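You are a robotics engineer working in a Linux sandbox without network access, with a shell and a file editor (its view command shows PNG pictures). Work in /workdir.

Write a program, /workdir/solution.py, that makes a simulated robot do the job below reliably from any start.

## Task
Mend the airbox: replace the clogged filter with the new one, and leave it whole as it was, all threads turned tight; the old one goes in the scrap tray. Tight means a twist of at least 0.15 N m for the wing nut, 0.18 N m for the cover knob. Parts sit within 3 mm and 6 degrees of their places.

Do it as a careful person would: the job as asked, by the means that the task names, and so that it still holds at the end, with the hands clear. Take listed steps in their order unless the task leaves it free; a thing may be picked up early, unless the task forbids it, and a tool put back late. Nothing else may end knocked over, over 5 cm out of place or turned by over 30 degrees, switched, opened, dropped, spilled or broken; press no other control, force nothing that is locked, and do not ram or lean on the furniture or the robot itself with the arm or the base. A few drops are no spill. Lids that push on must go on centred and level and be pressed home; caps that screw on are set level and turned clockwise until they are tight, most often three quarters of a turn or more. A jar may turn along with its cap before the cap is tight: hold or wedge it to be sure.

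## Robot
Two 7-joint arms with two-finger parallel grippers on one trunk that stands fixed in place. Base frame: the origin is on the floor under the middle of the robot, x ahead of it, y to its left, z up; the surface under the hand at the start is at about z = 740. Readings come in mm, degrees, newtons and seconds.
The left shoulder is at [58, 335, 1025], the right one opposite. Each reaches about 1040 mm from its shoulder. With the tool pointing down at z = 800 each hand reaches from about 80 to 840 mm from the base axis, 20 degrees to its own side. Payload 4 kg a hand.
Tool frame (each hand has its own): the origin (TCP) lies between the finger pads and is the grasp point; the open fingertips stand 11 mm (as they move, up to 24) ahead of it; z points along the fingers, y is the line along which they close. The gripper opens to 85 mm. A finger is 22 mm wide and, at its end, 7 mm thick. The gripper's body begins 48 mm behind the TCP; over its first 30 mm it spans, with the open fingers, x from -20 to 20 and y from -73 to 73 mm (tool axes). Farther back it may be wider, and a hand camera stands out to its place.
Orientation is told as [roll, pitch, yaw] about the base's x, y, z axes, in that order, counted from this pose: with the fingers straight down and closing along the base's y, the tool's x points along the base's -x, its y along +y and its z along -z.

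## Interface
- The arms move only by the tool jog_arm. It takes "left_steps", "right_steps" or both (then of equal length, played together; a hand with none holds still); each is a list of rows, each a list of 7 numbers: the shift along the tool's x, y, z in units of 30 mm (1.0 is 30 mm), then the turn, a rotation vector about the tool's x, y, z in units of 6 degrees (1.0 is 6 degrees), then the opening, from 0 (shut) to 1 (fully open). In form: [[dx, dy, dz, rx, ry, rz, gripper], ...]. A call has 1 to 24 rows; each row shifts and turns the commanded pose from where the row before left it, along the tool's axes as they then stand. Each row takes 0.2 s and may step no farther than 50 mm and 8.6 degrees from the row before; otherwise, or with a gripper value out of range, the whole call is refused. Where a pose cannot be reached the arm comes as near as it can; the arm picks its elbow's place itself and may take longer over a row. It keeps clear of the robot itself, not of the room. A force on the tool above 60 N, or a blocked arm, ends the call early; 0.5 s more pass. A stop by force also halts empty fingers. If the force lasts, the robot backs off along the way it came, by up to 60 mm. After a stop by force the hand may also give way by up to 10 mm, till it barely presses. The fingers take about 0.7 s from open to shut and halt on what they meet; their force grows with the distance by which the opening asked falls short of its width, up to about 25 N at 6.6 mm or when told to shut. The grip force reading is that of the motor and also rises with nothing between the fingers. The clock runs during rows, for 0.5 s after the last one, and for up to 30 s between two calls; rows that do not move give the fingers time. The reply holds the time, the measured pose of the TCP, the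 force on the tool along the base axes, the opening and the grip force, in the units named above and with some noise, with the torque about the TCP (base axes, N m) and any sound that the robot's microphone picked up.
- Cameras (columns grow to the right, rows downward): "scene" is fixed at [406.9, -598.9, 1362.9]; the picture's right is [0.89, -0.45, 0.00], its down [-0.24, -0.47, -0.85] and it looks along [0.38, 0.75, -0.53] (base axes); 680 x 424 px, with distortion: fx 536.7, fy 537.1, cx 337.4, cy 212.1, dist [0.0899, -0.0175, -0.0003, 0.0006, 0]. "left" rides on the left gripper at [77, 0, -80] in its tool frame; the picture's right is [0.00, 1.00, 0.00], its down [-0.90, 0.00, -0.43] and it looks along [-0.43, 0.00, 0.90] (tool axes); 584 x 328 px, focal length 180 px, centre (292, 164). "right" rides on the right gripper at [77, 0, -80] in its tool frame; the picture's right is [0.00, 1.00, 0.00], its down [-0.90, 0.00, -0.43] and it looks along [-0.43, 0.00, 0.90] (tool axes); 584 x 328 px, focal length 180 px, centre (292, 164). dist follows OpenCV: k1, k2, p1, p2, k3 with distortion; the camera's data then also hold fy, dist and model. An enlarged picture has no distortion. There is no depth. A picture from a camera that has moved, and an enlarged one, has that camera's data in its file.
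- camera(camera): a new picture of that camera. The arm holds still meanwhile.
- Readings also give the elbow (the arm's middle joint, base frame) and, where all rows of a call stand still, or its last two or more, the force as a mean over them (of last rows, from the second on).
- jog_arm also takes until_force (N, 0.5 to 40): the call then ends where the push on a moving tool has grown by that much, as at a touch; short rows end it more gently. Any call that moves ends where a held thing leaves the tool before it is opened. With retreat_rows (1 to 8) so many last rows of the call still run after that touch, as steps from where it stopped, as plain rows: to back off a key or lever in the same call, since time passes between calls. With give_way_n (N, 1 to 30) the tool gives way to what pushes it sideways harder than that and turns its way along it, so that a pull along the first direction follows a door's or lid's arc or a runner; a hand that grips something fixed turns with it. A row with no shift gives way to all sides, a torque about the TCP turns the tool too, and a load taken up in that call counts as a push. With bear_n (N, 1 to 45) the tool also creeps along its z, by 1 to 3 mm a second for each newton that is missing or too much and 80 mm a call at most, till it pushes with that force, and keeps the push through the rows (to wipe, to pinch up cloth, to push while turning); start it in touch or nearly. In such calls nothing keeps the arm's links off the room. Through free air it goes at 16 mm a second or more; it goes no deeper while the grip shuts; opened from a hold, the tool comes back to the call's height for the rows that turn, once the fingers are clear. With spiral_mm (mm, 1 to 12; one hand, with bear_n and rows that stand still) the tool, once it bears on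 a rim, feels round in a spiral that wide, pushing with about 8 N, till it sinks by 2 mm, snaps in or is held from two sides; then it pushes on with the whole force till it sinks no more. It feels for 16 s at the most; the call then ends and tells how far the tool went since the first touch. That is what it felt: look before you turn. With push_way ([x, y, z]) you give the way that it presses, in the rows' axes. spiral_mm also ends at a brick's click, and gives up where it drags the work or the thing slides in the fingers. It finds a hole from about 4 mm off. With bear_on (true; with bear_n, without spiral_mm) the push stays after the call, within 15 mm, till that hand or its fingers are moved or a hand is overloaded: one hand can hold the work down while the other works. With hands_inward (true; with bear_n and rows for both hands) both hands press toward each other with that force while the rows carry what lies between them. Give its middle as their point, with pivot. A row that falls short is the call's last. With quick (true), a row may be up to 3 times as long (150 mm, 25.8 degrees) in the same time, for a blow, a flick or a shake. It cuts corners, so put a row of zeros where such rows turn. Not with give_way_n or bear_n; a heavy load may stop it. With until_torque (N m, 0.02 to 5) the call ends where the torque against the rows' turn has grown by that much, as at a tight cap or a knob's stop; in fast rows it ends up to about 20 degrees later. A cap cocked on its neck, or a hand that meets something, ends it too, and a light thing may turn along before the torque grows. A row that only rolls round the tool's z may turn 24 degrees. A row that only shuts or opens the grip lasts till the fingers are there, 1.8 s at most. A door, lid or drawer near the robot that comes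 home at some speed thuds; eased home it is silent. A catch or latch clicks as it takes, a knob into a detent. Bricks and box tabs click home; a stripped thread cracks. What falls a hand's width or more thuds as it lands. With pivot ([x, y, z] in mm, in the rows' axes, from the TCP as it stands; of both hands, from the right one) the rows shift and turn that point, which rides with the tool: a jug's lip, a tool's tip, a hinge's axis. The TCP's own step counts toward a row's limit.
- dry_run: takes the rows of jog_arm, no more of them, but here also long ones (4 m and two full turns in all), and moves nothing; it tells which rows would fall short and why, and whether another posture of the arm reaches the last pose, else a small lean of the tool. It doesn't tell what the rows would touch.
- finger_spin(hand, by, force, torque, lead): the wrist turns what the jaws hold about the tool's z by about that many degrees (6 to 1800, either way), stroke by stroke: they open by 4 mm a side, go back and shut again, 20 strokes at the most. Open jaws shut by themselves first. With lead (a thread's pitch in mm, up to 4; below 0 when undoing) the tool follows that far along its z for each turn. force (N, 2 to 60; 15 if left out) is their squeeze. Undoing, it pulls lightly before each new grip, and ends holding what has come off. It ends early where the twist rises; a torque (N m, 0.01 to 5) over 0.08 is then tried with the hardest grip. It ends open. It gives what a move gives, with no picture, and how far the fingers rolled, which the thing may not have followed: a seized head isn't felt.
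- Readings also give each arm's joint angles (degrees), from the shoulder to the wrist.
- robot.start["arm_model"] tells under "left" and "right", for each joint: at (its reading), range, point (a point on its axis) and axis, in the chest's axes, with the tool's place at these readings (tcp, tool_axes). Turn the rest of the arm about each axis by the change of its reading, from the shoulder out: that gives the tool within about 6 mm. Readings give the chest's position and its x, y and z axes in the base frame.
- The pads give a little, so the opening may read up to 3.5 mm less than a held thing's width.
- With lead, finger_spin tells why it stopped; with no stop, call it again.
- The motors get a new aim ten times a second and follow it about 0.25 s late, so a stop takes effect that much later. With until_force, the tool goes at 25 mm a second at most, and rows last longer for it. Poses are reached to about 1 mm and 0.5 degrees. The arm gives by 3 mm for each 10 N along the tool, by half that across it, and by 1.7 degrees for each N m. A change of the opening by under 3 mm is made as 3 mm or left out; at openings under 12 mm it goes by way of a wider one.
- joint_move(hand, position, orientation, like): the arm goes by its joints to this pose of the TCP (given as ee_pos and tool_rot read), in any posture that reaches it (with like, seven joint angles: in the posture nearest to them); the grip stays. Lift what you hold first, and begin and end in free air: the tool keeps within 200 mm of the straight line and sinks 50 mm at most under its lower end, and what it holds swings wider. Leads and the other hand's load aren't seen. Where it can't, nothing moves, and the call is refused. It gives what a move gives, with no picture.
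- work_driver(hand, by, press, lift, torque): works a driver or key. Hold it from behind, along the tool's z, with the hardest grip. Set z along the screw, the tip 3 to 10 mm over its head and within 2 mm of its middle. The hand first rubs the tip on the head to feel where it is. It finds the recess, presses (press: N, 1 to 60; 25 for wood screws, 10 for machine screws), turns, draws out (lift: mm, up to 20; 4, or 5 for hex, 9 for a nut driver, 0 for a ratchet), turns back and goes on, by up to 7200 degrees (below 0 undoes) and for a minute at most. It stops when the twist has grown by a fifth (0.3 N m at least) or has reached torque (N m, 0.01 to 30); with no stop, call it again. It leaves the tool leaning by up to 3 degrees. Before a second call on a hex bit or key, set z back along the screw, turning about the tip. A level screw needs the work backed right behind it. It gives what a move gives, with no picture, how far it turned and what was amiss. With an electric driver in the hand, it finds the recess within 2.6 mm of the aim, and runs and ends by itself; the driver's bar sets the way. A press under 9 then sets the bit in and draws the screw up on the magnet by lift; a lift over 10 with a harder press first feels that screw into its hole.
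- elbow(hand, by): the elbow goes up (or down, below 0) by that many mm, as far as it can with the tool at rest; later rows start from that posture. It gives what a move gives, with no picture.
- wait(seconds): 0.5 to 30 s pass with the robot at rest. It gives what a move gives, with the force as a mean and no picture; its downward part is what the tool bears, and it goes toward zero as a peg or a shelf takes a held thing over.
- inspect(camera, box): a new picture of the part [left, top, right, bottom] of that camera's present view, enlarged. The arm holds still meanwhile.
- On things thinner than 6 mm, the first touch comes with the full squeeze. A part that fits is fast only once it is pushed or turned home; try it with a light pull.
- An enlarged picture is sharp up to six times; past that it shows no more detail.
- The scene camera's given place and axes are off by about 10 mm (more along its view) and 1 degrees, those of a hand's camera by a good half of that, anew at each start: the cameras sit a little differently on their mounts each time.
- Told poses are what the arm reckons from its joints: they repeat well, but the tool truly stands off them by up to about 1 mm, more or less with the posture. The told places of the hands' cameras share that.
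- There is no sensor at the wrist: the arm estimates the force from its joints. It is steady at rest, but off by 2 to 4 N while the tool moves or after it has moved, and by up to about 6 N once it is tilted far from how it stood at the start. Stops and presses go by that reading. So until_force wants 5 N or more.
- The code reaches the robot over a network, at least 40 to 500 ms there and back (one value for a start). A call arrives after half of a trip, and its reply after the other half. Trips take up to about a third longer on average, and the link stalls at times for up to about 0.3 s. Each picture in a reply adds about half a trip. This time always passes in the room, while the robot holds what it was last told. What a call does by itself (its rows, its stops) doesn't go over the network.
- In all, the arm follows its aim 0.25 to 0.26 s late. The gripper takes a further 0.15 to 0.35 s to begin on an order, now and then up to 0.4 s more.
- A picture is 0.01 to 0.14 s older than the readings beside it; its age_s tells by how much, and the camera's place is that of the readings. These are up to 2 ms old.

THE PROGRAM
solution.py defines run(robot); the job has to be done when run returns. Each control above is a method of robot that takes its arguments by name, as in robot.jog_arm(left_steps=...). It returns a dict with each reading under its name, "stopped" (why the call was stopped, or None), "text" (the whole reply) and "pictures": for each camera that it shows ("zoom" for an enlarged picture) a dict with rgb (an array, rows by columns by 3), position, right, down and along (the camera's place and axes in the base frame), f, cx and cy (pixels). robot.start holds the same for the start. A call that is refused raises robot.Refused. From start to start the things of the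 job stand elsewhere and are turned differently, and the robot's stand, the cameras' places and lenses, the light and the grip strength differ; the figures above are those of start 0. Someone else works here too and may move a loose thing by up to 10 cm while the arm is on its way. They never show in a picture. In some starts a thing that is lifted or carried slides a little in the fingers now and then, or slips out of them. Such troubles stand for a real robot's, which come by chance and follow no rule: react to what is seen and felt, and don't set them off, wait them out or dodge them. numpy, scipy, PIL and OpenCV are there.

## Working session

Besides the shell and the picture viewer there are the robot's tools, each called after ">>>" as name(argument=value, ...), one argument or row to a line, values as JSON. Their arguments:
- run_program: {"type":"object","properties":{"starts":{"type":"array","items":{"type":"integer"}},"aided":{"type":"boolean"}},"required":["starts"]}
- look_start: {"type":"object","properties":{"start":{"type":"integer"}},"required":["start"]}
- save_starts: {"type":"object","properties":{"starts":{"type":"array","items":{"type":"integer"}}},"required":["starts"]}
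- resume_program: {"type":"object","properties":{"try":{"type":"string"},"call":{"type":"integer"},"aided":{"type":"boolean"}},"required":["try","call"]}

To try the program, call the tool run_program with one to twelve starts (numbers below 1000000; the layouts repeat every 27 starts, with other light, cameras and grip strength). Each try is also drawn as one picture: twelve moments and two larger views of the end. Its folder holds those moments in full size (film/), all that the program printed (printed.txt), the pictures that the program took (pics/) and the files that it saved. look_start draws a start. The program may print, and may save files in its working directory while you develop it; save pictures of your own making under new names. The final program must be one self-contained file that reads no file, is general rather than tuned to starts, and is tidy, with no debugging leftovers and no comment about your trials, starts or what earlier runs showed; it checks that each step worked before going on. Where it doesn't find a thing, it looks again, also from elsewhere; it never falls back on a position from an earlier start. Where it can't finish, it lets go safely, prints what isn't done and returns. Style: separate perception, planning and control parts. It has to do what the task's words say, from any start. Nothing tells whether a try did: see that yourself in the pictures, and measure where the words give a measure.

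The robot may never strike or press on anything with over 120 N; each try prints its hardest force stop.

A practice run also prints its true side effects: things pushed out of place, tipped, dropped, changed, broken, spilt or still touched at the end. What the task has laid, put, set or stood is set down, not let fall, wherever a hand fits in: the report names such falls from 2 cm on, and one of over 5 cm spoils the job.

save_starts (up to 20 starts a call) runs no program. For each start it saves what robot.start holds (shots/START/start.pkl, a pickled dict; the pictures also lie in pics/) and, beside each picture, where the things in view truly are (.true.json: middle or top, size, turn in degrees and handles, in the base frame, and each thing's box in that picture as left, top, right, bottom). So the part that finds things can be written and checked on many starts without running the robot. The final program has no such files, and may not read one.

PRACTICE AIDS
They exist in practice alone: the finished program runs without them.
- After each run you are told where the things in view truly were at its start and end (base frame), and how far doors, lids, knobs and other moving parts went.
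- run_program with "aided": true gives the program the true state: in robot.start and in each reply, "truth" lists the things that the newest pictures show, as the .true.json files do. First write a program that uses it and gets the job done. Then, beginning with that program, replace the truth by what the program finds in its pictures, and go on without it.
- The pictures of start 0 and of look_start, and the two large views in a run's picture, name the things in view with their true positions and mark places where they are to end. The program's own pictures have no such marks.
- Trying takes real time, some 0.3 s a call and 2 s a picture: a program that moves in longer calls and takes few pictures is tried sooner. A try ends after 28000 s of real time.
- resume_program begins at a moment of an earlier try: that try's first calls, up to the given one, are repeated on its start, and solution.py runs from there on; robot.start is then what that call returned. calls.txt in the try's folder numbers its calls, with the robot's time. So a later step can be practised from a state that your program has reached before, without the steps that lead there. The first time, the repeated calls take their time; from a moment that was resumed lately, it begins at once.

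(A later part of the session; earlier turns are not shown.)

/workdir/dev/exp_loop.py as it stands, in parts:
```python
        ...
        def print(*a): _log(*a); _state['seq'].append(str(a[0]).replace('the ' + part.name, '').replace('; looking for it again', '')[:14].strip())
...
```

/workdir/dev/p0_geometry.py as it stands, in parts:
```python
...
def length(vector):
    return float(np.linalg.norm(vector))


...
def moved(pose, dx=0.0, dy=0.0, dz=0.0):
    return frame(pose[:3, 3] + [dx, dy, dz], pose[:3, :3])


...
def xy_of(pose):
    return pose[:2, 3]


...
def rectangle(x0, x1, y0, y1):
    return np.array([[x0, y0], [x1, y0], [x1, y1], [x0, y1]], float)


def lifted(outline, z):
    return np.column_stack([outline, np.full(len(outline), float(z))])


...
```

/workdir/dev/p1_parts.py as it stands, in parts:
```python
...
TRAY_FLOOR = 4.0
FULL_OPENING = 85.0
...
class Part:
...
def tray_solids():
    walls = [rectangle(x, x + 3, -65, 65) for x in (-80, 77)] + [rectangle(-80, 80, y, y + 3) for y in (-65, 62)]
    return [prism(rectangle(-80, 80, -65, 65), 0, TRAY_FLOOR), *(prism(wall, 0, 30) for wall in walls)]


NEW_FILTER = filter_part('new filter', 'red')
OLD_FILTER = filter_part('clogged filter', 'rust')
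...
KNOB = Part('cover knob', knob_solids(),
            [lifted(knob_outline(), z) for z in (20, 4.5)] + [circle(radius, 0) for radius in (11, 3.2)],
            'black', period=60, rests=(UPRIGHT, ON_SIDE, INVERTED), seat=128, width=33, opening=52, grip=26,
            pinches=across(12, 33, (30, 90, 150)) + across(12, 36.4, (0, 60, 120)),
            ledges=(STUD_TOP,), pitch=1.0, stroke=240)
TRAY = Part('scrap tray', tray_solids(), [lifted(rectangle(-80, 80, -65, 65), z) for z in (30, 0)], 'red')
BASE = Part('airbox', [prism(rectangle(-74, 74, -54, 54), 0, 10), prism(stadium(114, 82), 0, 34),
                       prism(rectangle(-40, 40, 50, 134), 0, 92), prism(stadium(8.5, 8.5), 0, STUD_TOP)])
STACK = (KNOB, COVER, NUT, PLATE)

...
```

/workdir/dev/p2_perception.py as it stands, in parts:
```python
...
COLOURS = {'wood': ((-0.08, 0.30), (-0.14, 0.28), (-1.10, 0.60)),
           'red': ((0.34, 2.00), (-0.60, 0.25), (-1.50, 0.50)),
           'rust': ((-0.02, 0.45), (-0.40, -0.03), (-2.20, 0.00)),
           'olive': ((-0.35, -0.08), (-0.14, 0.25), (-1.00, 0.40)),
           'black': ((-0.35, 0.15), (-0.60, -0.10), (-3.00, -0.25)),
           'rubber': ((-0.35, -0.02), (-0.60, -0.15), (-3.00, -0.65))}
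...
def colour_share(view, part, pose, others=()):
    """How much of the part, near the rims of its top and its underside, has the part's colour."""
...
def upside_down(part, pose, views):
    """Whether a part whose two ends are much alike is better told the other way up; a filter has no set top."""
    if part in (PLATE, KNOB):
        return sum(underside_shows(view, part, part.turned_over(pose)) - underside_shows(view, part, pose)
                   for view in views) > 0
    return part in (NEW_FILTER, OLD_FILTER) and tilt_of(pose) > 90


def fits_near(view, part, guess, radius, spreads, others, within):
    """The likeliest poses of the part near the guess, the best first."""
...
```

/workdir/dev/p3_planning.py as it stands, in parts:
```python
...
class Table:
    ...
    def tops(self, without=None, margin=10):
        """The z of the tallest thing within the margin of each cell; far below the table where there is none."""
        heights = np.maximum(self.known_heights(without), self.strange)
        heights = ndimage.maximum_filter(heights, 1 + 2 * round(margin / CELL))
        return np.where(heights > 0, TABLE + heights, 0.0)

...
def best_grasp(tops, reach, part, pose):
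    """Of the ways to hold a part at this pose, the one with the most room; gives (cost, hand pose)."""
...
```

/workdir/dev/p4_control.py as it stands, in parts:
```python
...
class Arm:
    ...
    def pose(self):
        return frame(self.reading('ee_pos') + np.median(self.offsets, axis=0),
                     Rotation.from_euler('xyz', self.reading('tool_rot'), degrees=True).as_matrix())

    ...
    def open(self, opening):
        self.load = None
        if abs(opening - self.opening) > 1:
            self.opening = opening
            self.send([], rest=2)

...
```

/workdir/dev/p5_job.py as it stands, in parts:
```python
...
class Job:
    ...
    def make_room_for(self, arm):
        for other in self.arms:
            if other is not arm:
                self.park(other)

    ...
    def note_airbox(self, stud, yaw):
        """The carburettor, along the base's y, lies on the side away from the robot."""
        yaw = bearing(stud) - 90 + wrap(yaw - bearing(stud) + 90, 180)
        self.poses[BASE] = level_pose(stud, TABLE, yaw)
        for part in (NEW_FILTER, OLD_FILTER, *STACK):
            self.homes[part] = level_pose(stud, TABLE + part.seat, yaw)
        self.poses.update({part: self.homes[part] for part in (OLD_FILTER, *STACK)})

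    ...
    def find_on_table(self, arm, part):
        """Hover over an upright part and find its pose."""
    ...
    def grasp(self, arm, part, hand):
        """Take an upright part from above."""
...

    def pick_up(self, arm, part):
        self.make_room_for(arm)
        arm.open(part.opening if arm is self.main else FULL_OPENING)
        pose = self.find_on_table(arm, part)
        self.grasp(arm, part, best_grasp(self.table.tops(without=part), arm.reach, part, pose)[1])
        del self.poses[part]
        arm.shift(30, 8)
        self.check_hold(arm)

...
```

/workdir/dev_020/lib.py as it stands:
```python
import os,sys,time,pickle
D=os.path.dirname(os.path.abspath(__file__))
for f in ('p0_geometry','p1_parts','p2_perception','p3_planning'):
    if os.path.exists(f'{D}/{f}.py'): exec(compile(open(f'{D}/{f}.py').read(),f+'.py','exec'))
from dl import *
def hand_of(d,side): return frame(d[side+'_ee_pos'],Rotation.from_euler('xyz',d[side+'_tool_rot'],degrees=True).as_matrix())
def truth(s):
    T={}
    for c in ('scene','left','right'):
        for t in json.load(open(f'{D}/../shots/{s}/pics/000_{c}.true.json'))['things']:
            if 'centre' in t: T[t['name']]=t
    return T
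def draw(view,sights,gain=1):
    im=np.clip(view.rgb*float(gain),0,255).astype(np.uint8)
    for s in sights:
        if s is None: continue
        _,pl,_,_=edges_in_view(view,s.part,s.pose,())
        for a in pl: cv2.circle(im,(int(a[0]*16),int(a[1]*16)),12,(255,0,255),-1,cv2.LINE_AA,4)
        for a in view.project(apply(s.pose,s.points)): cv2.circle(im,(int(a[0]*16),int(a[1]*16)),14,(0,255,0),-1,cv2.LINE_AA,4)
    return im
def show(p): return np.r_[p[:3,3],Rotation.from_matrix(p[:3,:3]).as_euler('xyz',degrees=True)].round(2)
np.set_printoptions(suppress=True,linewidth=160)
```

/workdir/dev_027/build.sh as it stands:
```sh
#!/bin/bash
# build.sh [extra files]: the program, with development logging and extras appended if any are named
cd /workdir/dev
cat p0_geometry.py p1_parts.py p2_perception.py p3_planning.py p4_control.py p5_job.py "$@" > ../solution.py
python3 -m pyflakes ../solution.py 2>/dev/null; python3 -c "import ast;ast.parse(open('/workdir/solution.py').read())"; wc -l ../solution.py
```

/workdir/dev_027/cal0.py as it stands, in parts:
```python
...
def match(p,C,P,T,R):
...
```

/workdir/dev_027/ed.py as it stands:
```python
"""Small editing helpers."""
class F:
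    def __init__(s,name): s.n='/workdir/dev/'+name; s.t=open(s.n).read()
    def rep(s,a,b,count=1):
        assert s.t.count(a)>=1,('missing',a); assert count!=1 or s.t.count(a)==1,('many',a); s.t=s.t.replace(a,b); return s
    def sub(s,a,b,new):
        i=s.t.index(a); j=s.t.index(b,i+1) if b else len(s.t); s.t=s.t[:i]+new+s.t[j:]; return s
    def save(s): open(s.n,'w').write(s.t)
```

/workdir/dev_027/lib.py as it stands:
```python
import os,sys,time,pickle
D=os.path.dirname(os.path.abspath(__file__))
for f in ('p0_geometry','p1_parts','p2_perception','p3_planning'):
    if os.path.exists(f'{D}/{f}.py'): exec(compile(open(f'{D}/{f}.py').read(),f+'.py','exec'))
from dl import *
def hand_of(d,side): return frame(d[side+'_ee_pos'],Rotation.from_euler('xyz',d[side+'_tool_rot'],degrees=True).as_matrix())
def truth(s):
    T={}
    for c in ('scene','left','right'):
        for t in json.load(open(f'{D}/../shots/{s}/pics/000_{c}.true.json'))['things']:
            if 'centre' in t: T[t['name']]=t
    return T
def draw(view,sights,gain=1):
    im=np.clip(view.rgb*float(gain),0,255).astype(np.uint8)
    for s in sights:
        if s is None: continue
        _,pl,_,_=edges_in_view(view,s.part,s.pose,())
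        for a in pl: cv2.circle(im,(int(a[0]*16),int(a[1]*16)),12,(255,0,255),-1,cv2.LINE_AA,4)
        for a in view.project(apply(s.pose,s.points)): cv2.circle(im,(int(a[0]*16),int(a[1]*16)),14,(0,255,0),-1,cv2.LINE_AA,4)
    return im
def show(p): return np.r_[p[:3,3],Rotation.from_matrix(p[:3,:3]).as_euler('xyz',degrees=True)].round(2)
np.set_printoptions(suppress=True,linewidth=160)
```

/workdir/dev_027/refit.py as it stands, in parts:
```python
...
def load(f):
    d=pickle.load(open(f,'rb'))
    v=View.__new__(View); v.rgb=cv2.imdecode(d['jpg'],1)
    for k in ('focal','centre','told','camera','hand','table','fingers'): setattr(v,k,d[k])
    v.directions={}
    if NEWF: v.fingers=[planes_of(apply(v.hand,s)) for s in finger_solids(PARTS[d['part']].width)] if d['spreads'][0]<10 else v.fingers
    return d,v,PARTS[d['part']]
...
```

View /tmp/a.png

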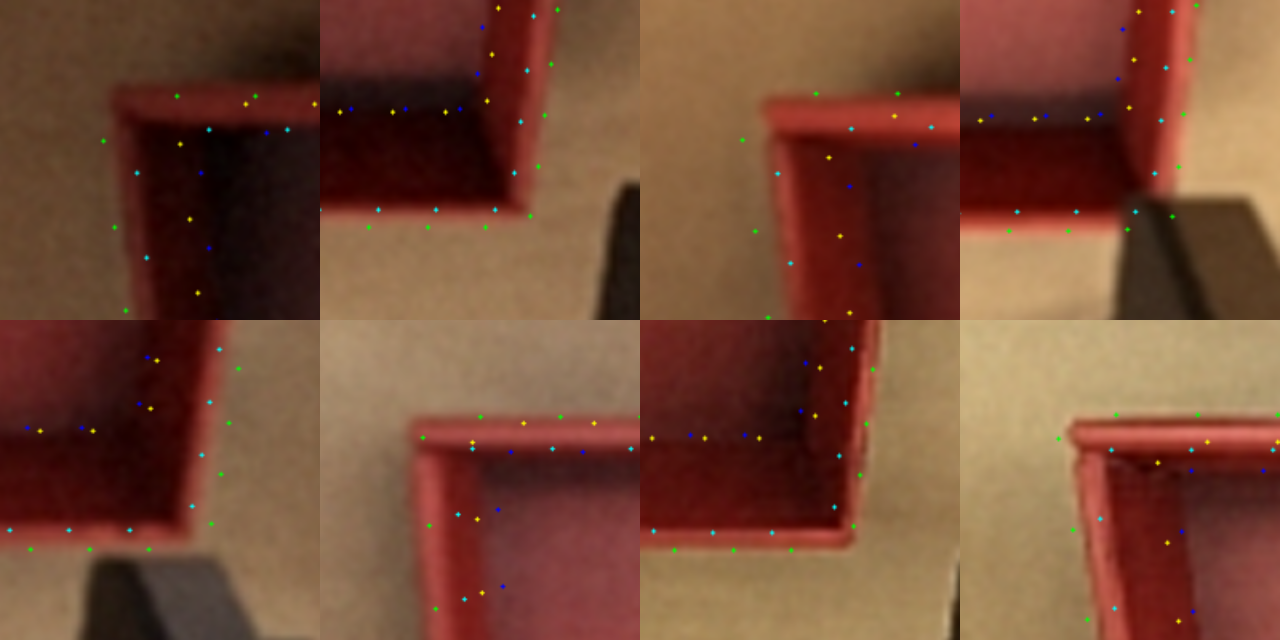

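```bash
cd /workdir/dev; cat > t16.py <<'EOF'
from refit import *
import re
from multiprocessing import Pool
R=lambda a,b,z: lifted(rectangle(-a,a,-b,b),z)
SETS={'old':[R(80,65,30),R(80,65,0)],'in':[R(77,62,30)],'in+floor':[R(77,62,30),R(77,62,4)],'in+out0':[R(77,62,30),R(80,65,0)],'all3':[R(77,62,30),R(77,62,4),R(80,65,0)]}
fs=[]
for log in sorted(glob.glob('/workdir/runs/0[23][079]_start*/log.txt')):
    if '020_' in log: continue
    for l in open(log,errors='ignore'):
        m=re.match(r'\s+LOC #(\d+) (\S+) scrap tray',l)
        if m and 'confirm' not in m[2]: fs.append((os.path.dirname(log)+'/loc%04d.pkl'%int(m[1]),'scan' in m[2]))
def one(a):
    d,v,p=load(a[0]); T=d['truth']
    if p is not TRAY or not T or length(xy_of(d['guess'])-T['centre'][:2])>20: return None
    out={}
    for k,L in SETS.items():
        P=Part('t',tray_solids(),L,'red'); F=fits_near(v,P,d['guess'],d['radius'],d['spreads'],d['others'],d['within'])
        if not F: out[k]=(0,99,99,0,0); continue
        s=F[0]; COLOURS['red']=((0.34, 2.00), (-0.60, 0.25), (-1.50, 0.50)); c1=colour_share(v,P,s.pose,d['others']); COLOURS['red']=((0.34, 2.00), (-0.60, 0.25), (-2.50, 0.50))
        out[k]=(s.share,length(xy_of(s.pose)-T['centre'][:2]),abs(s.pose[2,3]-740),c1,colour_share(v,P,s.pose,d['others']))
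    return a[1],out
res=[r for r in Pool(2).map(one,fs) if r]
for scan in (True,False):
  for k in SETS:
    A=np.array([o[k] for s,o in res if s==scan]); print(scan,k,len(A),'share',np.percentile(A[:,0],[0,5,20,50]).round(2),'xy',np.percentile(A[:,1],[50,100]).round(1),'dz',np.percentile(A[:,2],[50,100]).round(1),'col',np.percentile(A[:,3],[0,10]).round(2),np.percentile(A[:,4],[0,10]).round(2))
EOF
time OMP_NUM_THREADS=1 python3 t16.py
```

```text
True old 28 share [0.82 0.85 0.88 0.91] xy [ 9.7 22.4] dz [13.9 26.7] col [0.66 0.7 ] [0.66 0.7 ]
True in 28 share [0.62 0.69 0.82 0.91] xy [ 9.1 17.5] dz [ 4.  14.5] col [0.7  0.86] [0.75 0.87]
True in+floor 28 share [0.79 0.84 0.86 0.93] xy [ 8.4 15.4] dz [ 3.2 15. ] col [0.72 0.84] [0.76 0.86]
True in+out0 28 share [0.68 0.78 0.9  0.94] xy [ 9.1 15. ] dz [ 5.2 14.7] col [0.6  0.86] [0.62 0.87]
True all3 28 share [0.72 0.76 0.86 0.94] xy [ 8.4 15.2] dz [ 3.9 13.6] col [0.61 0.87] [0.68 0.87]
False old 80 share [0.5  0.58 0.76 0.9 ] xy [2.4 7.7] dz [10.  21.9] col [0.25 0.5 ] [0.34 0.56]
False in 80 share [0.64 0.79 0.9  0.93] xy [1.6 9.1] dz [ 0.6 19.5] col [0.45 0.54] [0.63 0.73]
False in+floor 80 share [0.68 0.77 0.85 0.94] xy [2.  9.4] dz [ 0.9 13.1] col [0.41 0.55] [0.52 0.73]
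False in+out0 80 share [0.64 0.79 0.9  0.94] xy [1.5 9.1] dz [ 0.5 19.5] col [0.45 0.54] [0.63 0.74]
False all3 80 share [0.68 0.77 0.88 0.95] xy [1.7 9.4] dz [ 0.8 13.1] col [0.41 0.55] [0.52 0.73]
real	1m45.990s
user	3m22.560s
sys	0m0.781s
```

```bash
cd /workdir/dev; cat > /tmp/e.py <<'EOF'
from ed import F
f=F('p1_parts.py')
f.rep("""[lifted(rectangle(-80, 80, -65, 65), z) for z in (30, 0)], 'red')""","""[lifted(rectangle(-77, 77, -62, 62), z) for z in (30, TRAY_FLOOR)], 'red')""")
f.rep("STACK = (KNOB","FILTERS = (NEW_FILTER, OLD_FILTER)\nSTACK = (KNOB")
f.save()
f=F('p2_perception.py')
f.rep("(-0.60, 0.25), (-1.50, 0.50)),","(-0.60, 0.25), (-2.50, 0.50)),")
f.rep("part in (NEW_FILTER, OLD_FILTER) and","part in FILTERS and")
f.save()
f=F('p5_job.py')
f.rep("for part in (NEW_FILTER, OLD_FILTER, *STACK):","for part in FILTERS + STACK:")
f.rep('''    def pick_up(self, arm, part):
        self.make_room_for(arm)
        arm.open(part.opening if arm is self.main else FULL_OPENING)
        pose = self.find_on_table(arm, part)
        self.grasp(arm, part, best_grasp(self.table.tops(without=part), arm.reach, part, pose)[1])
''','''    def pick_up(self, arm, part):
        """The helper sees less exactly, so it opens wider; a filter it takes deeper, since no stud limits its hold."""
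        self.make_room_for(arm)
        arm.open(part.opening if arm is self.main else FULL_OPENING)
        hand = best_grasp(self.table.tops(without=part), arm.reach, part, self.find_on_table(arm, part))[1]
        self.grasp(arm, part, moved(hand, dz=-10 if arm is self.helper and part in FILTERS else 0))
''')
f.save()
EOF
PYTHONPATH=. python3 /tmp/e.py; ./build.sh dbg.py; cat ../runs/0{27,29,30}_start*/log.txt | grep -aio "sound[^]]*\|heard[^]]*\|crack[^]]*\|thud[^]]*" | sed -E 's/[0-9.]+/N/g' | sort | uniq -c | sort -rn | head; for r in ../runs/030_start*; do grep -a -B2 "tighten>open" $r/log.txt | grep -ao "Mz[-0-9.]*" | tr '\n' ' '; grep -a -A2 "tighten>open" $r/log.txt | grep -a "tighten n3" | grep -ao "Mz[-0-9.]*" | tr '\n' ' '; echo; done
```

```text
1987 ../solution.py
      1 heard: thud'
Mz0.59 Mz0.13 Mz0.52 Mz0.03 Mz0.13 Mz0.04 
Mz0.43 Mz0.03 Mz0.52 Mz0.08 Mz0.03 Mz0.07 
Mz0.49 Mz0.20 Mz0.48 Mz0.13 Mz0.19 Mz0.13 
Mz0.50 Mz0.00 Mz0.61 Mz-0.01 Mz0.01 Mz-0.01 
Mz0.41 Mz0.12 Mz0.47 Mz0.06 Mz0.11 Mz0.04 
Mz0.50 Mz0.10 Mz0.56 Mz-0.04 Mz0.10 Mz-0.04 
Mz0.51 Mz0.14 Mz0.61 Mz-0.07 Mz0.13 Mz-0.07 
Mz0.51 Mz-0.03 Mz0.66 Mz0.12 Mz-0.03 Mz0.11 
Mz0.42 Mz0.00 Mz0.45 Mz0.07 Mz0.00 Mz0.07 
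Mz0.45 Mz0.03 Mz0.51 Mz0.06 Mz0.05 Mz0.06 
Mz0.42 Mz0.01 Mz0.51 Mz0.05 Mz0.01 Mz0.04 
```

>>> run_program(
  starts=[87,62,61,81,84,86,88,90,93,95,96,97],
  aided=true,
)

```text
start 87: the program ran to its end; ended at 1033 s after 523 calls; force stops 0; side effects: none; picture: runs/031_start87/film.png
truly, at the start (base frame, mm): new filter middle [802.0, 268.0, 765.0], turned 24.0 degrees; airbox cover middle [566.0, 424.0, 819.0], turned -45.0 degrees; cover knob middle [566.0, 424.0, 878.0], turned -45.0 degrees; scrap tray top [478.0, 659.0, 744.0], turned -55.0 degrees; scrap tray middle [478.0, 659.0, 755.0], turned -55.0 degrees
truly, at the end (base frame, mm): new filter middle [566.0, 424.0, 795.0], turned -44.0 degrees; airbox cover middle [566.0, 424.0, 819.0], turned -45.0 degrees; cover knob middle [566.0, 424.0, 878.0], turned -57.0 degrees; clogged filter middle [473.0, 662.0, 769.0], turned 124.0 degrees; scrap tray top [478.0, 659.0, 744.0], turned -55.0 degrees; scrap tray middle [478.0, 659.0, 755.0], turned -55.0 degrees; leaflet middle [719.0, 716.0, 873.0], turned -42.0 degrees
#523 real seconds 1044

start 62: the program ran to its end; ended at 1332 s after 531 calls; force stops 0; side effects: none; picture: runs/031_start62/film.png
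truly, at the start (base frame, mm): new filter middle [542.0, 5.0, 765.0], turned 167.0 degrees; airbox cover middle [650.0, 50.0, 819.0], turned -90.0 degrees; cover knob middle [650.0, 50.0, 878.0], turned -90.0 degrees; scrap tray top [608.0, 256.0, 744.0], turned -111.0 degrees; scrap tray middle [608.0, 256.0, 755.0], turned -111.0 degrees
truly, at the end (base frame, mm): new filter middle [651.0, 49.0, 795.0], turned 90.0 degrees; airbox cover middle [651.0, 50.0, 819.0], turned -90.0 degrees; cover knob middle [650.0, 50.0, 878.0], turned -99.0 degrees; clogged filter middle [608.0, 257.0, 769.0], turned 68.0 degrees; scrap tray top [608.0, 256.0, 744.0], turned -111.0 degrees; scrap tray middle [608.0, 256.0, 755.0], turned -111.0 degrees
#315 the wing nut was missed by the fingers; looking for it again
#531 real seconds 1264

start 61: the program ran to its end; ended at 1153 s after 528 calls; force stops 0; side effects: none; picture: runs/031_start61/film.png
truly, at the start (base frame, mm): new filter middle [504.0, -309.0, 765.0], turned -148.0 degrees; airbox cover middle [650.0, -50.0, 819.0], turned -90.0 degrees; cover knob middle [650.0, -50.0, 878.0], turned -90.0 degrees; scrap tray top [729.0, 200.0, 744.0], turned -126.0 degrees; scrap tray middle [729.0, 200.0, 755.0], turned -126.0 degrees
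truly, at the end (base frame, mm): new filter middle [649.0, -50.0, 795.0], turned -90.0 degrees; airbox cover middle [651.0, -50.0, 819.0], turned -90.0 degrees; cover knob middle [650.0, -50.0, 878.0], turned -108.0 degrees; clogged filter middle [734.0, 200.0, 769.0], turned -126.0 degrees; scrap tray top [729.0, 200.0, 744.0], turned -126.0 degrees
#528 real seconds 1138

start 81: the program ran to its end; ended at 1323 s after 586 calls; force stops 0; side effects: none; picture: runs/031_start81/film.png
truly, at the start (base frame, mm): new filter middle [681.0, -111.0, 765.0], turned -61.0 degrees; airbox cover middle [600.0, 50.0, 819.0], turned -90.0 degrees; cover knob middle [600.0, 50.0, 878.0], turned -90.0 degrees; scrap tray top [710.0, 248.0, 744.0], turned -75.0 degrees
truly, at the end (base frame, mm): new filter middle [600.0, 50.0, 795.0], turned -89.0 degrees; airbox cover middle [601.0, 50.0, 819.0], turned -90.0 degrees; cover knob middle [600.0, 50.0, 878.0], turned -101.0 degrees; clogged filter middle [709.0, 248.0, 769.0], turned -75.0 degrees
#221 the clogged filter left the fingers; looking for it again
#277 the clogged filter left the fingers; looking for it again
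#586 real seconds 1226

start 84: the program ran to its end; ended at 1223 s after 512 calls; force stops 0; side effects: none; picture: runs/031_start84/film.png
truly, at the start (base frame, mm): new filter middle [779.0, -283.0, 765.0], turned -173.0 degrees; airbox cover middle [650.0, 0.0, 819.0], turned -90.0 degrees; cover knob middle [650.0, 0.0, 878.0], turned -90.0 degrees; scrap tray top [676.0, 203.0, 744.0], turned -108.0 degrees
truly, at the end (base frame, mm): new filter middle [650.0, 0.0, 795.0], turned 90.0 degrees; airbox cover middle [650.0, 0.0, 819.0], turned -90.0 degrees; cover knob middle [650.0, 0.0, 878.0], turned -108.0 degrees; clogged filter middle [676.0, 205.0, 769.0], turned 72.0 degrees
#512 real seconds 1126

start 86: the program ran to its end; ended at 1064 s after 498 calls; force stops 0; side effects: none; picture: runs/031_start86/film.png
truly, at the start (base frame, mm): new filter middle [472.0, -18.0, 765.0], turned 122.0 degrees; airbox cover middle [600.0, 0.0, 819.0], turned -90.0 degrees; cover knob middle [600.0, 0.0, 878.0], turned -90.0 degrees; scrap tray top [471.0, 183.0, 744.0], turned -83.0 degrees; scrap tray middle [471.0, 183.0, 755.0], turned -83.0 degrees
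truly, at the end (base frame, mm): new filter middle [600.0, -1.0, 795.0], turned 90.0 degrees; airbox cover middle [600.0, 0.0, 819.0], turned -90.0 degrees; cover knob middle [600.0, 0.0, 878.0], turned -100.0 degrees; clogged filter middle [473.0, 183.0, 769.0], turned -83.0 degrees; scrap tray middle [471.0, 183.0, 755.0], turned -83.0 degrees
#498 real seconds 1012

start 88: the program ran to its end; ended at 1145 s after 555 calls; force stops 0; side effects: none; picture: runs/031_start88/film.png
truly, at the start (base frame, mm): new filter middle [504.0, -309.0, 765.0], turned -148.0 degrees; airbox cover middle [650.0, -50.0, 819.0], turned -90.0 degrees; cover knob middle [650.0, -50.0, 878.0], turned -90.0 degrees; scrap tray top [729.0, 200.0, 744.0], turned -126.0 degrees
truly, at the end (base frame, mm): new filter middle [650.0, -49.0, 795.0], turned -90.0 degrees; airbox cover middle [649.0, -50.0, 819.0], turned -90.0 degrees; cover knob middle [650.0, -50.0, 878.0], turned -98.0 degrees; scrap tray top [729.0, 200.0, 744.0], turned -126.0 degrees
#254 the new filter was missed by the fingers; looking for it again
#555 real seconds 1099

start 90: the program ran to its end; ended at 1283 s after 582 calls; force stops 0; side effects: none; picture: runs/031_start90/film.png
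truly, at the start (base frame, mm): new filter middle [614.0, -378.0, 765.0], turned 7.0 degrees; airbox cover middle [600.0, -100.0, 819.0], turned -90.0 degrees; cover knob middle [600.0, -100.0, 878.0], turned -90.0 degrees; scrap tray top [651.0, 144.0, 744.0], turned -74.0 degrees; scrap tray middle [651.0, 144.0, 755.0], turned -74.0 degrees
truly, at the end (base frame, mm): new filter middle [600.0, -100.0, 795.0], turned 90.0 degrees; airbox cover middle [600.0, -101.0, 819.0], turned -90.0 degrees; cover knob middle [600.0, -100.0, 878.0], turned -111.0 degrees; clogged filter middle [652.0, 142.0, 769.0], turned 106.0 degrees; scrap tray top [651.0, 144.0, 744.0], turned -74.0 degrees
#4 joint move
#102 the cover left the fingers; looking for it again
#246 the clogged filter was missed by the fingers; looking for it again
#582 real seconds 1224

start 93: the program ran to its end; ended at 1299 s after 538 calls; force stops 0; side effects: none; picture: runs/031_start93/film.png
truly, at the start (base frame, mm): new filter middle [579.0, -227.0, 765.0], turned 12.0 degrees; airbox cover middle [600.0, -50.0, 819.0], turned -90.0 degrees; cover knob middle [600.0, -50.0, 878.0], turned -90.0 degrees; scrap tray top [683.0, 160.0, 744.0], turned -98.0 degrees
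truly, at the end (base frame, mm): new filter middle [600.0, -49.0, 795.0], turned 90.0 degrees; airbox cover middle [600.0, -50.0, 819.0], turned -90.0 degrees; cover knob middle [600.0, -50.0, 878.0], turned -109.0 degrees; clogged filter middle [682.0, 160.0, 769.0], turned 82.0 degrees; scrap tray top [683.0, 160.0, 744.0], turned -98.0 degrees
#224 the clogged filter is not as it was; looking for it again
#538 real seconds 1224

start 95: the program ran to its end; ended at 1078 s after 519 calls; force stops 0; side effects: none; picture: runs/031_start95/film.png
truly, at the start (base frame, mm): new filter middle [446.0, -125.0, 765.0], turned 144.0 degrees; airbox cover middle [600.0, -50.0, 819.0], turned -90.0 degrees; cover knob middle [600.0, -50.0, 878.0], turned -90.0 degrees; scrap tray top [565.0, 195.0, 744.0], turned -83.0 degrees; scrap tray middle [565.0, 195.0, 755.0], turned -83.0 degrees
truly, at the end (base frame, mm): new filter middle [601.0, -50.0, 795.0], turned -90.0 degrees; airbox cover middle [600.0, -50.0, 819.0], turned -90.0 degrees; cover knob middle [600.0, -50.0, 878.0], turned -108.0 degrees; clogged filter middle [565.0, 195.0, 769.0], turned 98.0 degrees; scrap tray top [565.0, 195.0, 744.0], turned -83.0 degrees; scrap tray middle [565.0, 195.0, 755.0], turned -83.0 degrees
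#519 real seconds 1089

start 96: the program ran to its end; ended at 1201 s after 512 calls; force stops 0; side effects: none; picture: runs/031_start96/film.png
truly, at the start (base frame, mm): new filter middle [725.0, -233.0, 765.0], turned -72.0 degrees; airbox cover middle [650.0, 0.0, 819.0], turned -90.0 degrees; cover knob middle [650.0, 0.0, 878.0], turned -90.0 degrees; scrap tray top [761.0, 182.0, 744.0], turned -88.0 degrees
truly, at the end (base frame, mm): new filter middle [651.0, 0.0, 795.0], turned -90.0 degrees; airbox cover middle [650.0, 0.0, 819.0], turned -90.0 degrees; cover knob middle [650.0, 0.0, 878.0], turned -105.0 degrees; clogged filter middle [762.0, 182.0, 769.0], turned -89.0 degrees; scrap tray top [761.0, 182.0, 744.0], turned -88.0 degrees
#512 real seconds 1103

start 97: the program ran to its end; ended at 1241 s after 515 calls; force stops 0; side effects: none; picture: runs/031_start97/film.png
truly, at the start (base frame, mm): new filter middle [579.0, -177.0, 765.0], turned 50.0 degrees; airbox cover middle [650.0, 0.0, 819.0], turned -90.0 degrees; cover knob middle [650.0, 0.0, 878.0], turned -90.0 degrees; scrap tray top [711.0, 240.0, 744.0], turned -78.0 degrees
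truly, at the end (base frame, mm): new filter middle [650.0, 0.0, 795.0], turned -90.0 degrees; airbox cover middle [650.0, 0.0, 819.0], turned -90.0 degrees; cover knob middle [650.0, 0.0, 878.0], turned -110.0 degrees; clogged filter middle [711.0, 238.0, 769.0], turned -78.0 degrees
#515 real seconds 1141
```

```bash
cd /workdir/dev && wc -l p*.py && cat build.sh && cat p0_geometry.py p1_parts.py
```

```text
  159 p0_geometry.py
  151 p1_parts.py
  352 p2_perception.py
  352 p3_planning.py
  216 p4_control.py
  685 p5_job.py
 1915 total
#!/bin/bash
# build.sh [extra files]: the program, with development logging and extras appended if any are named
cd /workdir/dev
cat p0_geometry.py p1_parts.py p2_perception.py p3_planning.py p4_control.py p5_job.py "$@" > ../solution.py
python3 -m pyflakes ../solution.py 2>/dev/null; python3 -c "import ast;ast.parse(open('/workdir/solution.py').read())"; wc -l ../solution.py
"""Mend the airbox: replace its clogged filter and put it together again.

From the bottom up the stud carries the filter, the sealing plate, the wing nut, the cover and the knob.  The hand
nearest to the airbox does all the work on the stud; the other one passes the filters where that hand can't reach.

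Lengths are in mm, angles in degrees.  A pose is a 4 x 4 matrix in the base frame.  A part's frame has its origin in
the middle of its underside, x along its length and z up.  A hand's frame has its origin at the TCP and is the tool
frame turned half round its y: z points up the fingers, so that a hand and the part it holds have the same axes.
"""
import itertools
import math
from contextlib import suppress
from dataclasses import dataclass
from functools import cached_property

import cv2
import numpy as np
from scipy import ndimage
from scipy.spatial import ConvexHull
from scipy.spatial.transform import Rotation


class Trouble(Exception):
    """A step did not work, and the job can't go on."""


class Mishap(Trouble):
    """A part was missed, has slipped or is not where it should be; it has to be looked for and taken again."""

    def __init__(self, part, what):
        super().__init__(f'the {part.name} {what}')
        self.part = part


# ======================================================================================================================
# Geometry
# ======================================================================================================================

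def wrap(angle, period=360.0):
    return (angle + period / 2) % period - period / 2


def heading(angle):
    return np.array([math.cos(math.radians(angle)), math.sin(math.radians(angle))])


def bearing(vector):
    return math.degrees(math.atan2(vector[1], vector[0]))


def length(vector):
    return float(np.linalg.norm(vector))


def turn(vector):
    return Rotation.from_rotvec(vector, degrees=True).as_matrix()


def frame(position, rotation):
    pose = np.eye(4)
    pose[:3, :3], pose[:3, 3] = rotation, position
    return pose


def level_pose(xy, z, yaw):
    return frame([xy[0], xy[1], z], turn([0, 0, yaw]))


def nudge(step):
    """The pose change for a shift and a rotation vector, given as six numbers."""
    return frame(step[:3], turn(step[3:]))


def steps_of(change):
    """The six numbers that nudge takes for this pose change."""
    return np.concatenate([change[:3, 3], Rotation.from_matrix(change[:3, :3]).as_rotvec(degrees=True)])


def moved(pose, dx=0.0, dy=0.0, dz=0.0):
    return frame(pose[:3, 3] + [dx, dy, dz], pose[:3, :3])


def at_height(pose, z):
    return moved(pose, dz=z - pose[2, 3])


def apply(pose, points):
    return np.asarray(points) @ pose[:3, :3].T + pose[:3, 3]


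def inverse(pose):
    return frame(-pose[:3, :3].T @ pose[:3, 3], pose[:3, :3].T)


def xy_of(pose):
    return pose[:2, 3]


def yaw_of(pose):
    return bearing([pose[0, 0] + pose[1, 1], pose[1, 0] - pose[0, 1]])


def tilt_of(pose):
    return math.degrees(math.acos(min(1.0, max(-1.0, pose[2, 2]))))


def upright(pose):
    return level_pose(xy_of(pose), pose[2, 3], yaw_of(pose))


def stadium(long, wide, count=16):
    """The outline of an oval with straight sides; a circle where it is as long as wide."""
    arc = np.array([heading(a) for a in np.linspace(-90, 90, count + 1)]) * wide / 2 + [(long - wide) / 2, 0]
    return np.vstack([arc, -arc])


def rectangle(x0, x1, y0, y1):
    return np.array([[x0, y0], [x1, y0], [x1, y1], [x0, y1]], float)


def lifted(outline, z):
    return np.column_stack([outline, np.full(len(outline), float(z))])


def prism(outline, z0, z1):
    return np.vstack([lifted(outline, z0), lifted(outline, z1)])


def along_line(line, spacing):
    """Evenly spaced points on a closed line, and its direction at each of them."""
    sides = np.roll(line, -1, axis=0) - line
    sizes = np.linalg.norm(sides, axis=1)
    ends = np.cumsum(sizes)
    marks = np.arange(spacing / 2, ends[-1], spacing)
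    index = np.searchsorted(ends, marks)
    tangents = sides[index] / sizes[index, None]
    return line[index] + tangents * (marks - ends[index] + sizes[index])[:, None], tangents


def planes_of(corners):
    """The half spaces (n . p + d <= 0) of the convex hull of some corners."""
    return np.unique(ConvexHull(corners).equations.round(5), axis=0)


def depth_in(planes, points):
    """How far inside a convex solid each point lies; below zero for those outside."""
    return -(points @ planes[:, :3].T + planes[:, 3]).max(axis=1)


def hidden_by(planes, points, eye):
    """Which points have this convex solid between them and the eye."""
    start = points @ planes[:, :3].T + planes[:, 3] + 0.25
    slope = (eye - points) @ planes[:, :3].T
    crossing = -start / np.where(np.abs(slope) < 1e-9, 1e-9, slope)
    enter = np.where(slope < 0, crossing, 0.0).max(axis=1)
    leave = np.where(slope >= 0, crossing, 1.0).min(axis=1)
    return np.maximum(enter, 0.0) < np.minimum(leave, 1.0)


# ======================================================================================================================
# The things of the job
# ======================================================================================================================

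TABLE = 740.0
STUD_TOP = 138.0            # over the table
TRAY_FLOOR = 4.0
FULL_OPENING = 85.0
UPRIGHT, ON_SIDE, ON_END, INVERTED = (0, 0, 0), (90, 0, 0), (0, 90, 0), (180, 0, 0)


@dataclass(eq=False)
class Part:
    name: str
    solids: list            # convex pieces, each given by the corners of two like faces
    lines: list = ()        # closed lines that show as edges in a picture, the rim of its top first
    colour: str = None      # what it looks like; bare metal mirrors whatever is around
    period: float = 180.0   # the turn after which it looks the same; 0 for a round one
    rests: tuple = (UPRIGHT,)   # the ways in which it can lie on a level, as rotation vectors
    seat: float = 0.0       # its underside over the table, when it is home on the stud
    width: float = 0.0      # between the pads
    opening: float = 0.0    # of the jaws, to come and go
    grip: float = 0.0       # the TCP over its underside
    pinches: list = ()      # ways to hold it however it lies: the point between the pads, and the span to one of them
    ledges: tuple = ()      # heights of its underside at which it can catch on its way down the stud
    pitch: float = 0.0      # of its thread
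    stroke: float = 0.0     # how far one grip turns it

    def __post_init__(self):
        self.corners = np.vstack(self.solids)
        self.height = self.corners[:, 2].max()
        self.radius = np.linalg.norm(self.corners[:, :2], axis=1).max()
        self.middle = np.array([0, 0, self.height / 2])
        self.planes = [planes_of(solid) for solid in self.solids]
        self.spacing = self.radius / 18
        self.samples = [along_line(line, self.spacing) for line in self.lines]

    def edges_from(self, eye):
        """Points on its lines and on the outlines of its sides as seen from here, and the way along each."""
        samples = list(self.samples)
        for near, far in (np.split(solid, 2) for solid in self.solids):
            deep = length(far[0] - near[0])
            axis, rays = (far[0] - near[0]) / deep, near - eye
            sideways = np.cross(axis, rays.mean(axis=0))
            angles = np.arctan2(rays @ sideways, rays @ np.cross(sideways, axis))
            marks = np.arange(self.spacing / 2, deep, self.spacing)[:, None]
            samples += [(near[i] + marks * axis, 0 * marks + axis) for i in (angles.argmin(), angles.argmax())]
        return (np.vstack(column) for column in zip(*samples))

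    def planes_at(self, pose):
        return [planes @ inverse(pose) for planes in self.planes]

    def place_at(self, pose):
        """Where its middle is, seen from above."""
        return apply(pose, self.middle)[:2]

    def foot_at(self, pose):
        return apply(pose, self.corners)[:, 2].min()

    def turned_over(self, pose):
        """Its pose the other way up, with its main body in the same place."""
        return pose @ nudge([0, 0, 2 * self.solids[0][:, 2].mean(), 180, 0, 0])

    def laid(self, rotation, xy, z):
        """Its pose when it is turned like this, with its middle over a place and its lowest point at z."""
        pose = frame([0, 0, 0], rotation)
        return moved(pose, *(xy - self.place_at(pose)), z - self.foot_at(pose))


def circle(radius, z):
    return lifted(stadium(2 * radius, 2 * radius), z)


def knob_outline():
    angles = np.arange(0, 360, 2.5)
    off_lobe = np.radians(wrap(angles, 60))
    lobe = 13.5 * np.cos(off_lobe) + np.sqrt(np.maximum(4.78 ** 2 - (13.5 * np.sin(off_lobe)) ** 2, 0))
    return np.array([heading(a) for a in angles]) * np.maximum(lobe, 14.3)[:, None]


def knob_solids():
    lobes = [apply(level_pose([0, 0], 0, angle), prism(stadium(36.4, 9.4), 4.5, 20)) for angle in (0, 60, 120)]
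    return [prism(stadium(28.4, 28.4), 4.5, 20), prism(stadium(22, 22), 0, 5), *lobes]


def wing_face(end, y):
    profile = [(6.2, 10), (10.4, 17), (15.8, 18), (18.9, 15.7), (18.9, 8), (9.2, 1.2), (6.2, 1.2)]
    return np.array([(end * x, y, z) for x, z in profile])


def across(z, width, angles):
    """Pinches across a part's axis."""
    return [([0, 0, z], [*(heading(angle) * width / 2), 0]) for angle in angles]


def filter_part(name, colour):
    outline = stadium(88, 54)
    lines = [lifted(outline, z) for z in (50, 44, 6, 0)] + [circle(12.5, z) for z in (50, 0)]
    return Part(name, [prism(outline, 0, 50)], lines, colour, rests=(UPRIGHT, ON_SIDE, ON_END),
                seat=30, width=54, opening=66, grip=65,
                pinches=across(46, 54, [90]) + [([0, y, 25], [0, 0, 25]) for y in (-21, 21)], ledges=(34,))


def tray_solids():
    walls = [rectangle(x, x + 3, -65, 65) for x in (-80, 77)] + [rectangle(-80, 80, y, y + 3) for y in (-65, 62)]
    return [prism(rectangle(-80, 80, -65, 65), 0, TRAY_FLOOR), *(prism(wall, 0, 30) for wall in walls)]


NEW_FILTER = filter_part('new filter', 'red')
OLD_FILTER = filter_part('clogged filter', 'rust')
PLATE = Part('sealing plate', [prism(stadium(42, 42), 0, 10)],
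             [circle(radius, z) for radius in (21, 4.5) for z in (10, 0)], period=0, rests=(UPRIGHT, ON_SIDE),
             seat=80, width=42, opening=60, grip=25, pinches=across(5, 42, range(0, 180, 15)), ledges=(STUD_TOP, 101))
NUT = Part('wing nut', [prism(stadium(16.7, 16.7), 0, 10)]
           + [np.vstack([wing_face(end, -1.75), wing_face(end, 1.75)]) for end in (-1, 1)],
           [circle(radius, z) for radius in (8.3, 4.2) for z in (10, 0)]
           + [wing_face(end, y) for end in (-1, 1) for y in (-1.75, 1.75)], rests=(UPRIGHT, ON_SIDE, (130, 0, 0)),
           seat=90, width=17, opening=50, grip=26, pinches=across(5, 17, [90]) + across(12, 38, [0]),
           ledges=(STUD_TOP, 101), pitch=1.25, stroke=180)
COVER = Part('cover', [prism(stadium(112, 78), 0, 84), prism(stadium(66, 38), 80, 98)],
             [lifted(stadium(112, 78), 84), lifted(stadium(66, 38), 98), lifted(stadium(112, 78), 0)], 'olive',
             rests=(UPRIGHT, ON_SIDE, ON_END, (145, 0, 0), INVERTED), seat=30, width=38, opening=56, grip=108,
             pinches=across(92, 38, [90]) + across(92, 66, [0]) + across(8, 78, [90]), ledges=(54, 34))
KNOB = Part('cover knob', knob_solids(),
            [lifted(knob_outline(), z) for z in (20, 4.5)] + [circle(radius, 0) for radius in (11, 3.2)],
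            'black', period=60, rests=(UPRIGHT, ON_SIDE, INVERTED), seat=128, width=33, opening=52, grip=26,
            pinches=across(12, 33, (30, 90, 150)) + across(12, 36.4, (0, 60, 120)),
            ledges=(STUD_TOP,), pitch=1.0, stroke=240)
TRAY = Part('scrap tray', tray_solids(), [lifted(rectangle(-77, 77, -62, 62), z) for z in (30, TRAY_FLOOR)], 'red')
BASE = Part('airbox', [prism(rectangle(-74, 74, -54, 54), 0, 10), prism(stadium(114, 82), 0, 34),
                       prism(rectangle(-40, 40, 50, 134), 0, 92), prism(stadium(8.5, 8.5), 0, STUD_TOP)])
FILTERS = (NEW_FILTER, OLD_FILTER)
STACK = (KNOB, COVER, NUT, PLATE)


def fingertip(opening):
    """The z of the fingers' ends in the hand's frame."""
    return -24.5 + 13.0 * (opening / FULL_OPENING) ** 3


def finger_solids(opening):
    """The fingers and the gripper's body in the hand's frame, a little oversize."""
    tip = fingertip(opening)
    solids = [prism(rectangle(-22, 22, -75, 75), 42, 110)]
    for side in (-1, 1):
        inner, outer, link = side * opening / 2, side * (opening / 2 + 14), side * (opening / 2 + 38)
        solids.append(prism(rectangle(-11.5, 11.5, inner, outer), tip + 2, tip + 50))
        solids.append(prism(rectangle(-18, 18, inner + 3 * side, link), tip + 38, tip + 60))
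    return solids
```

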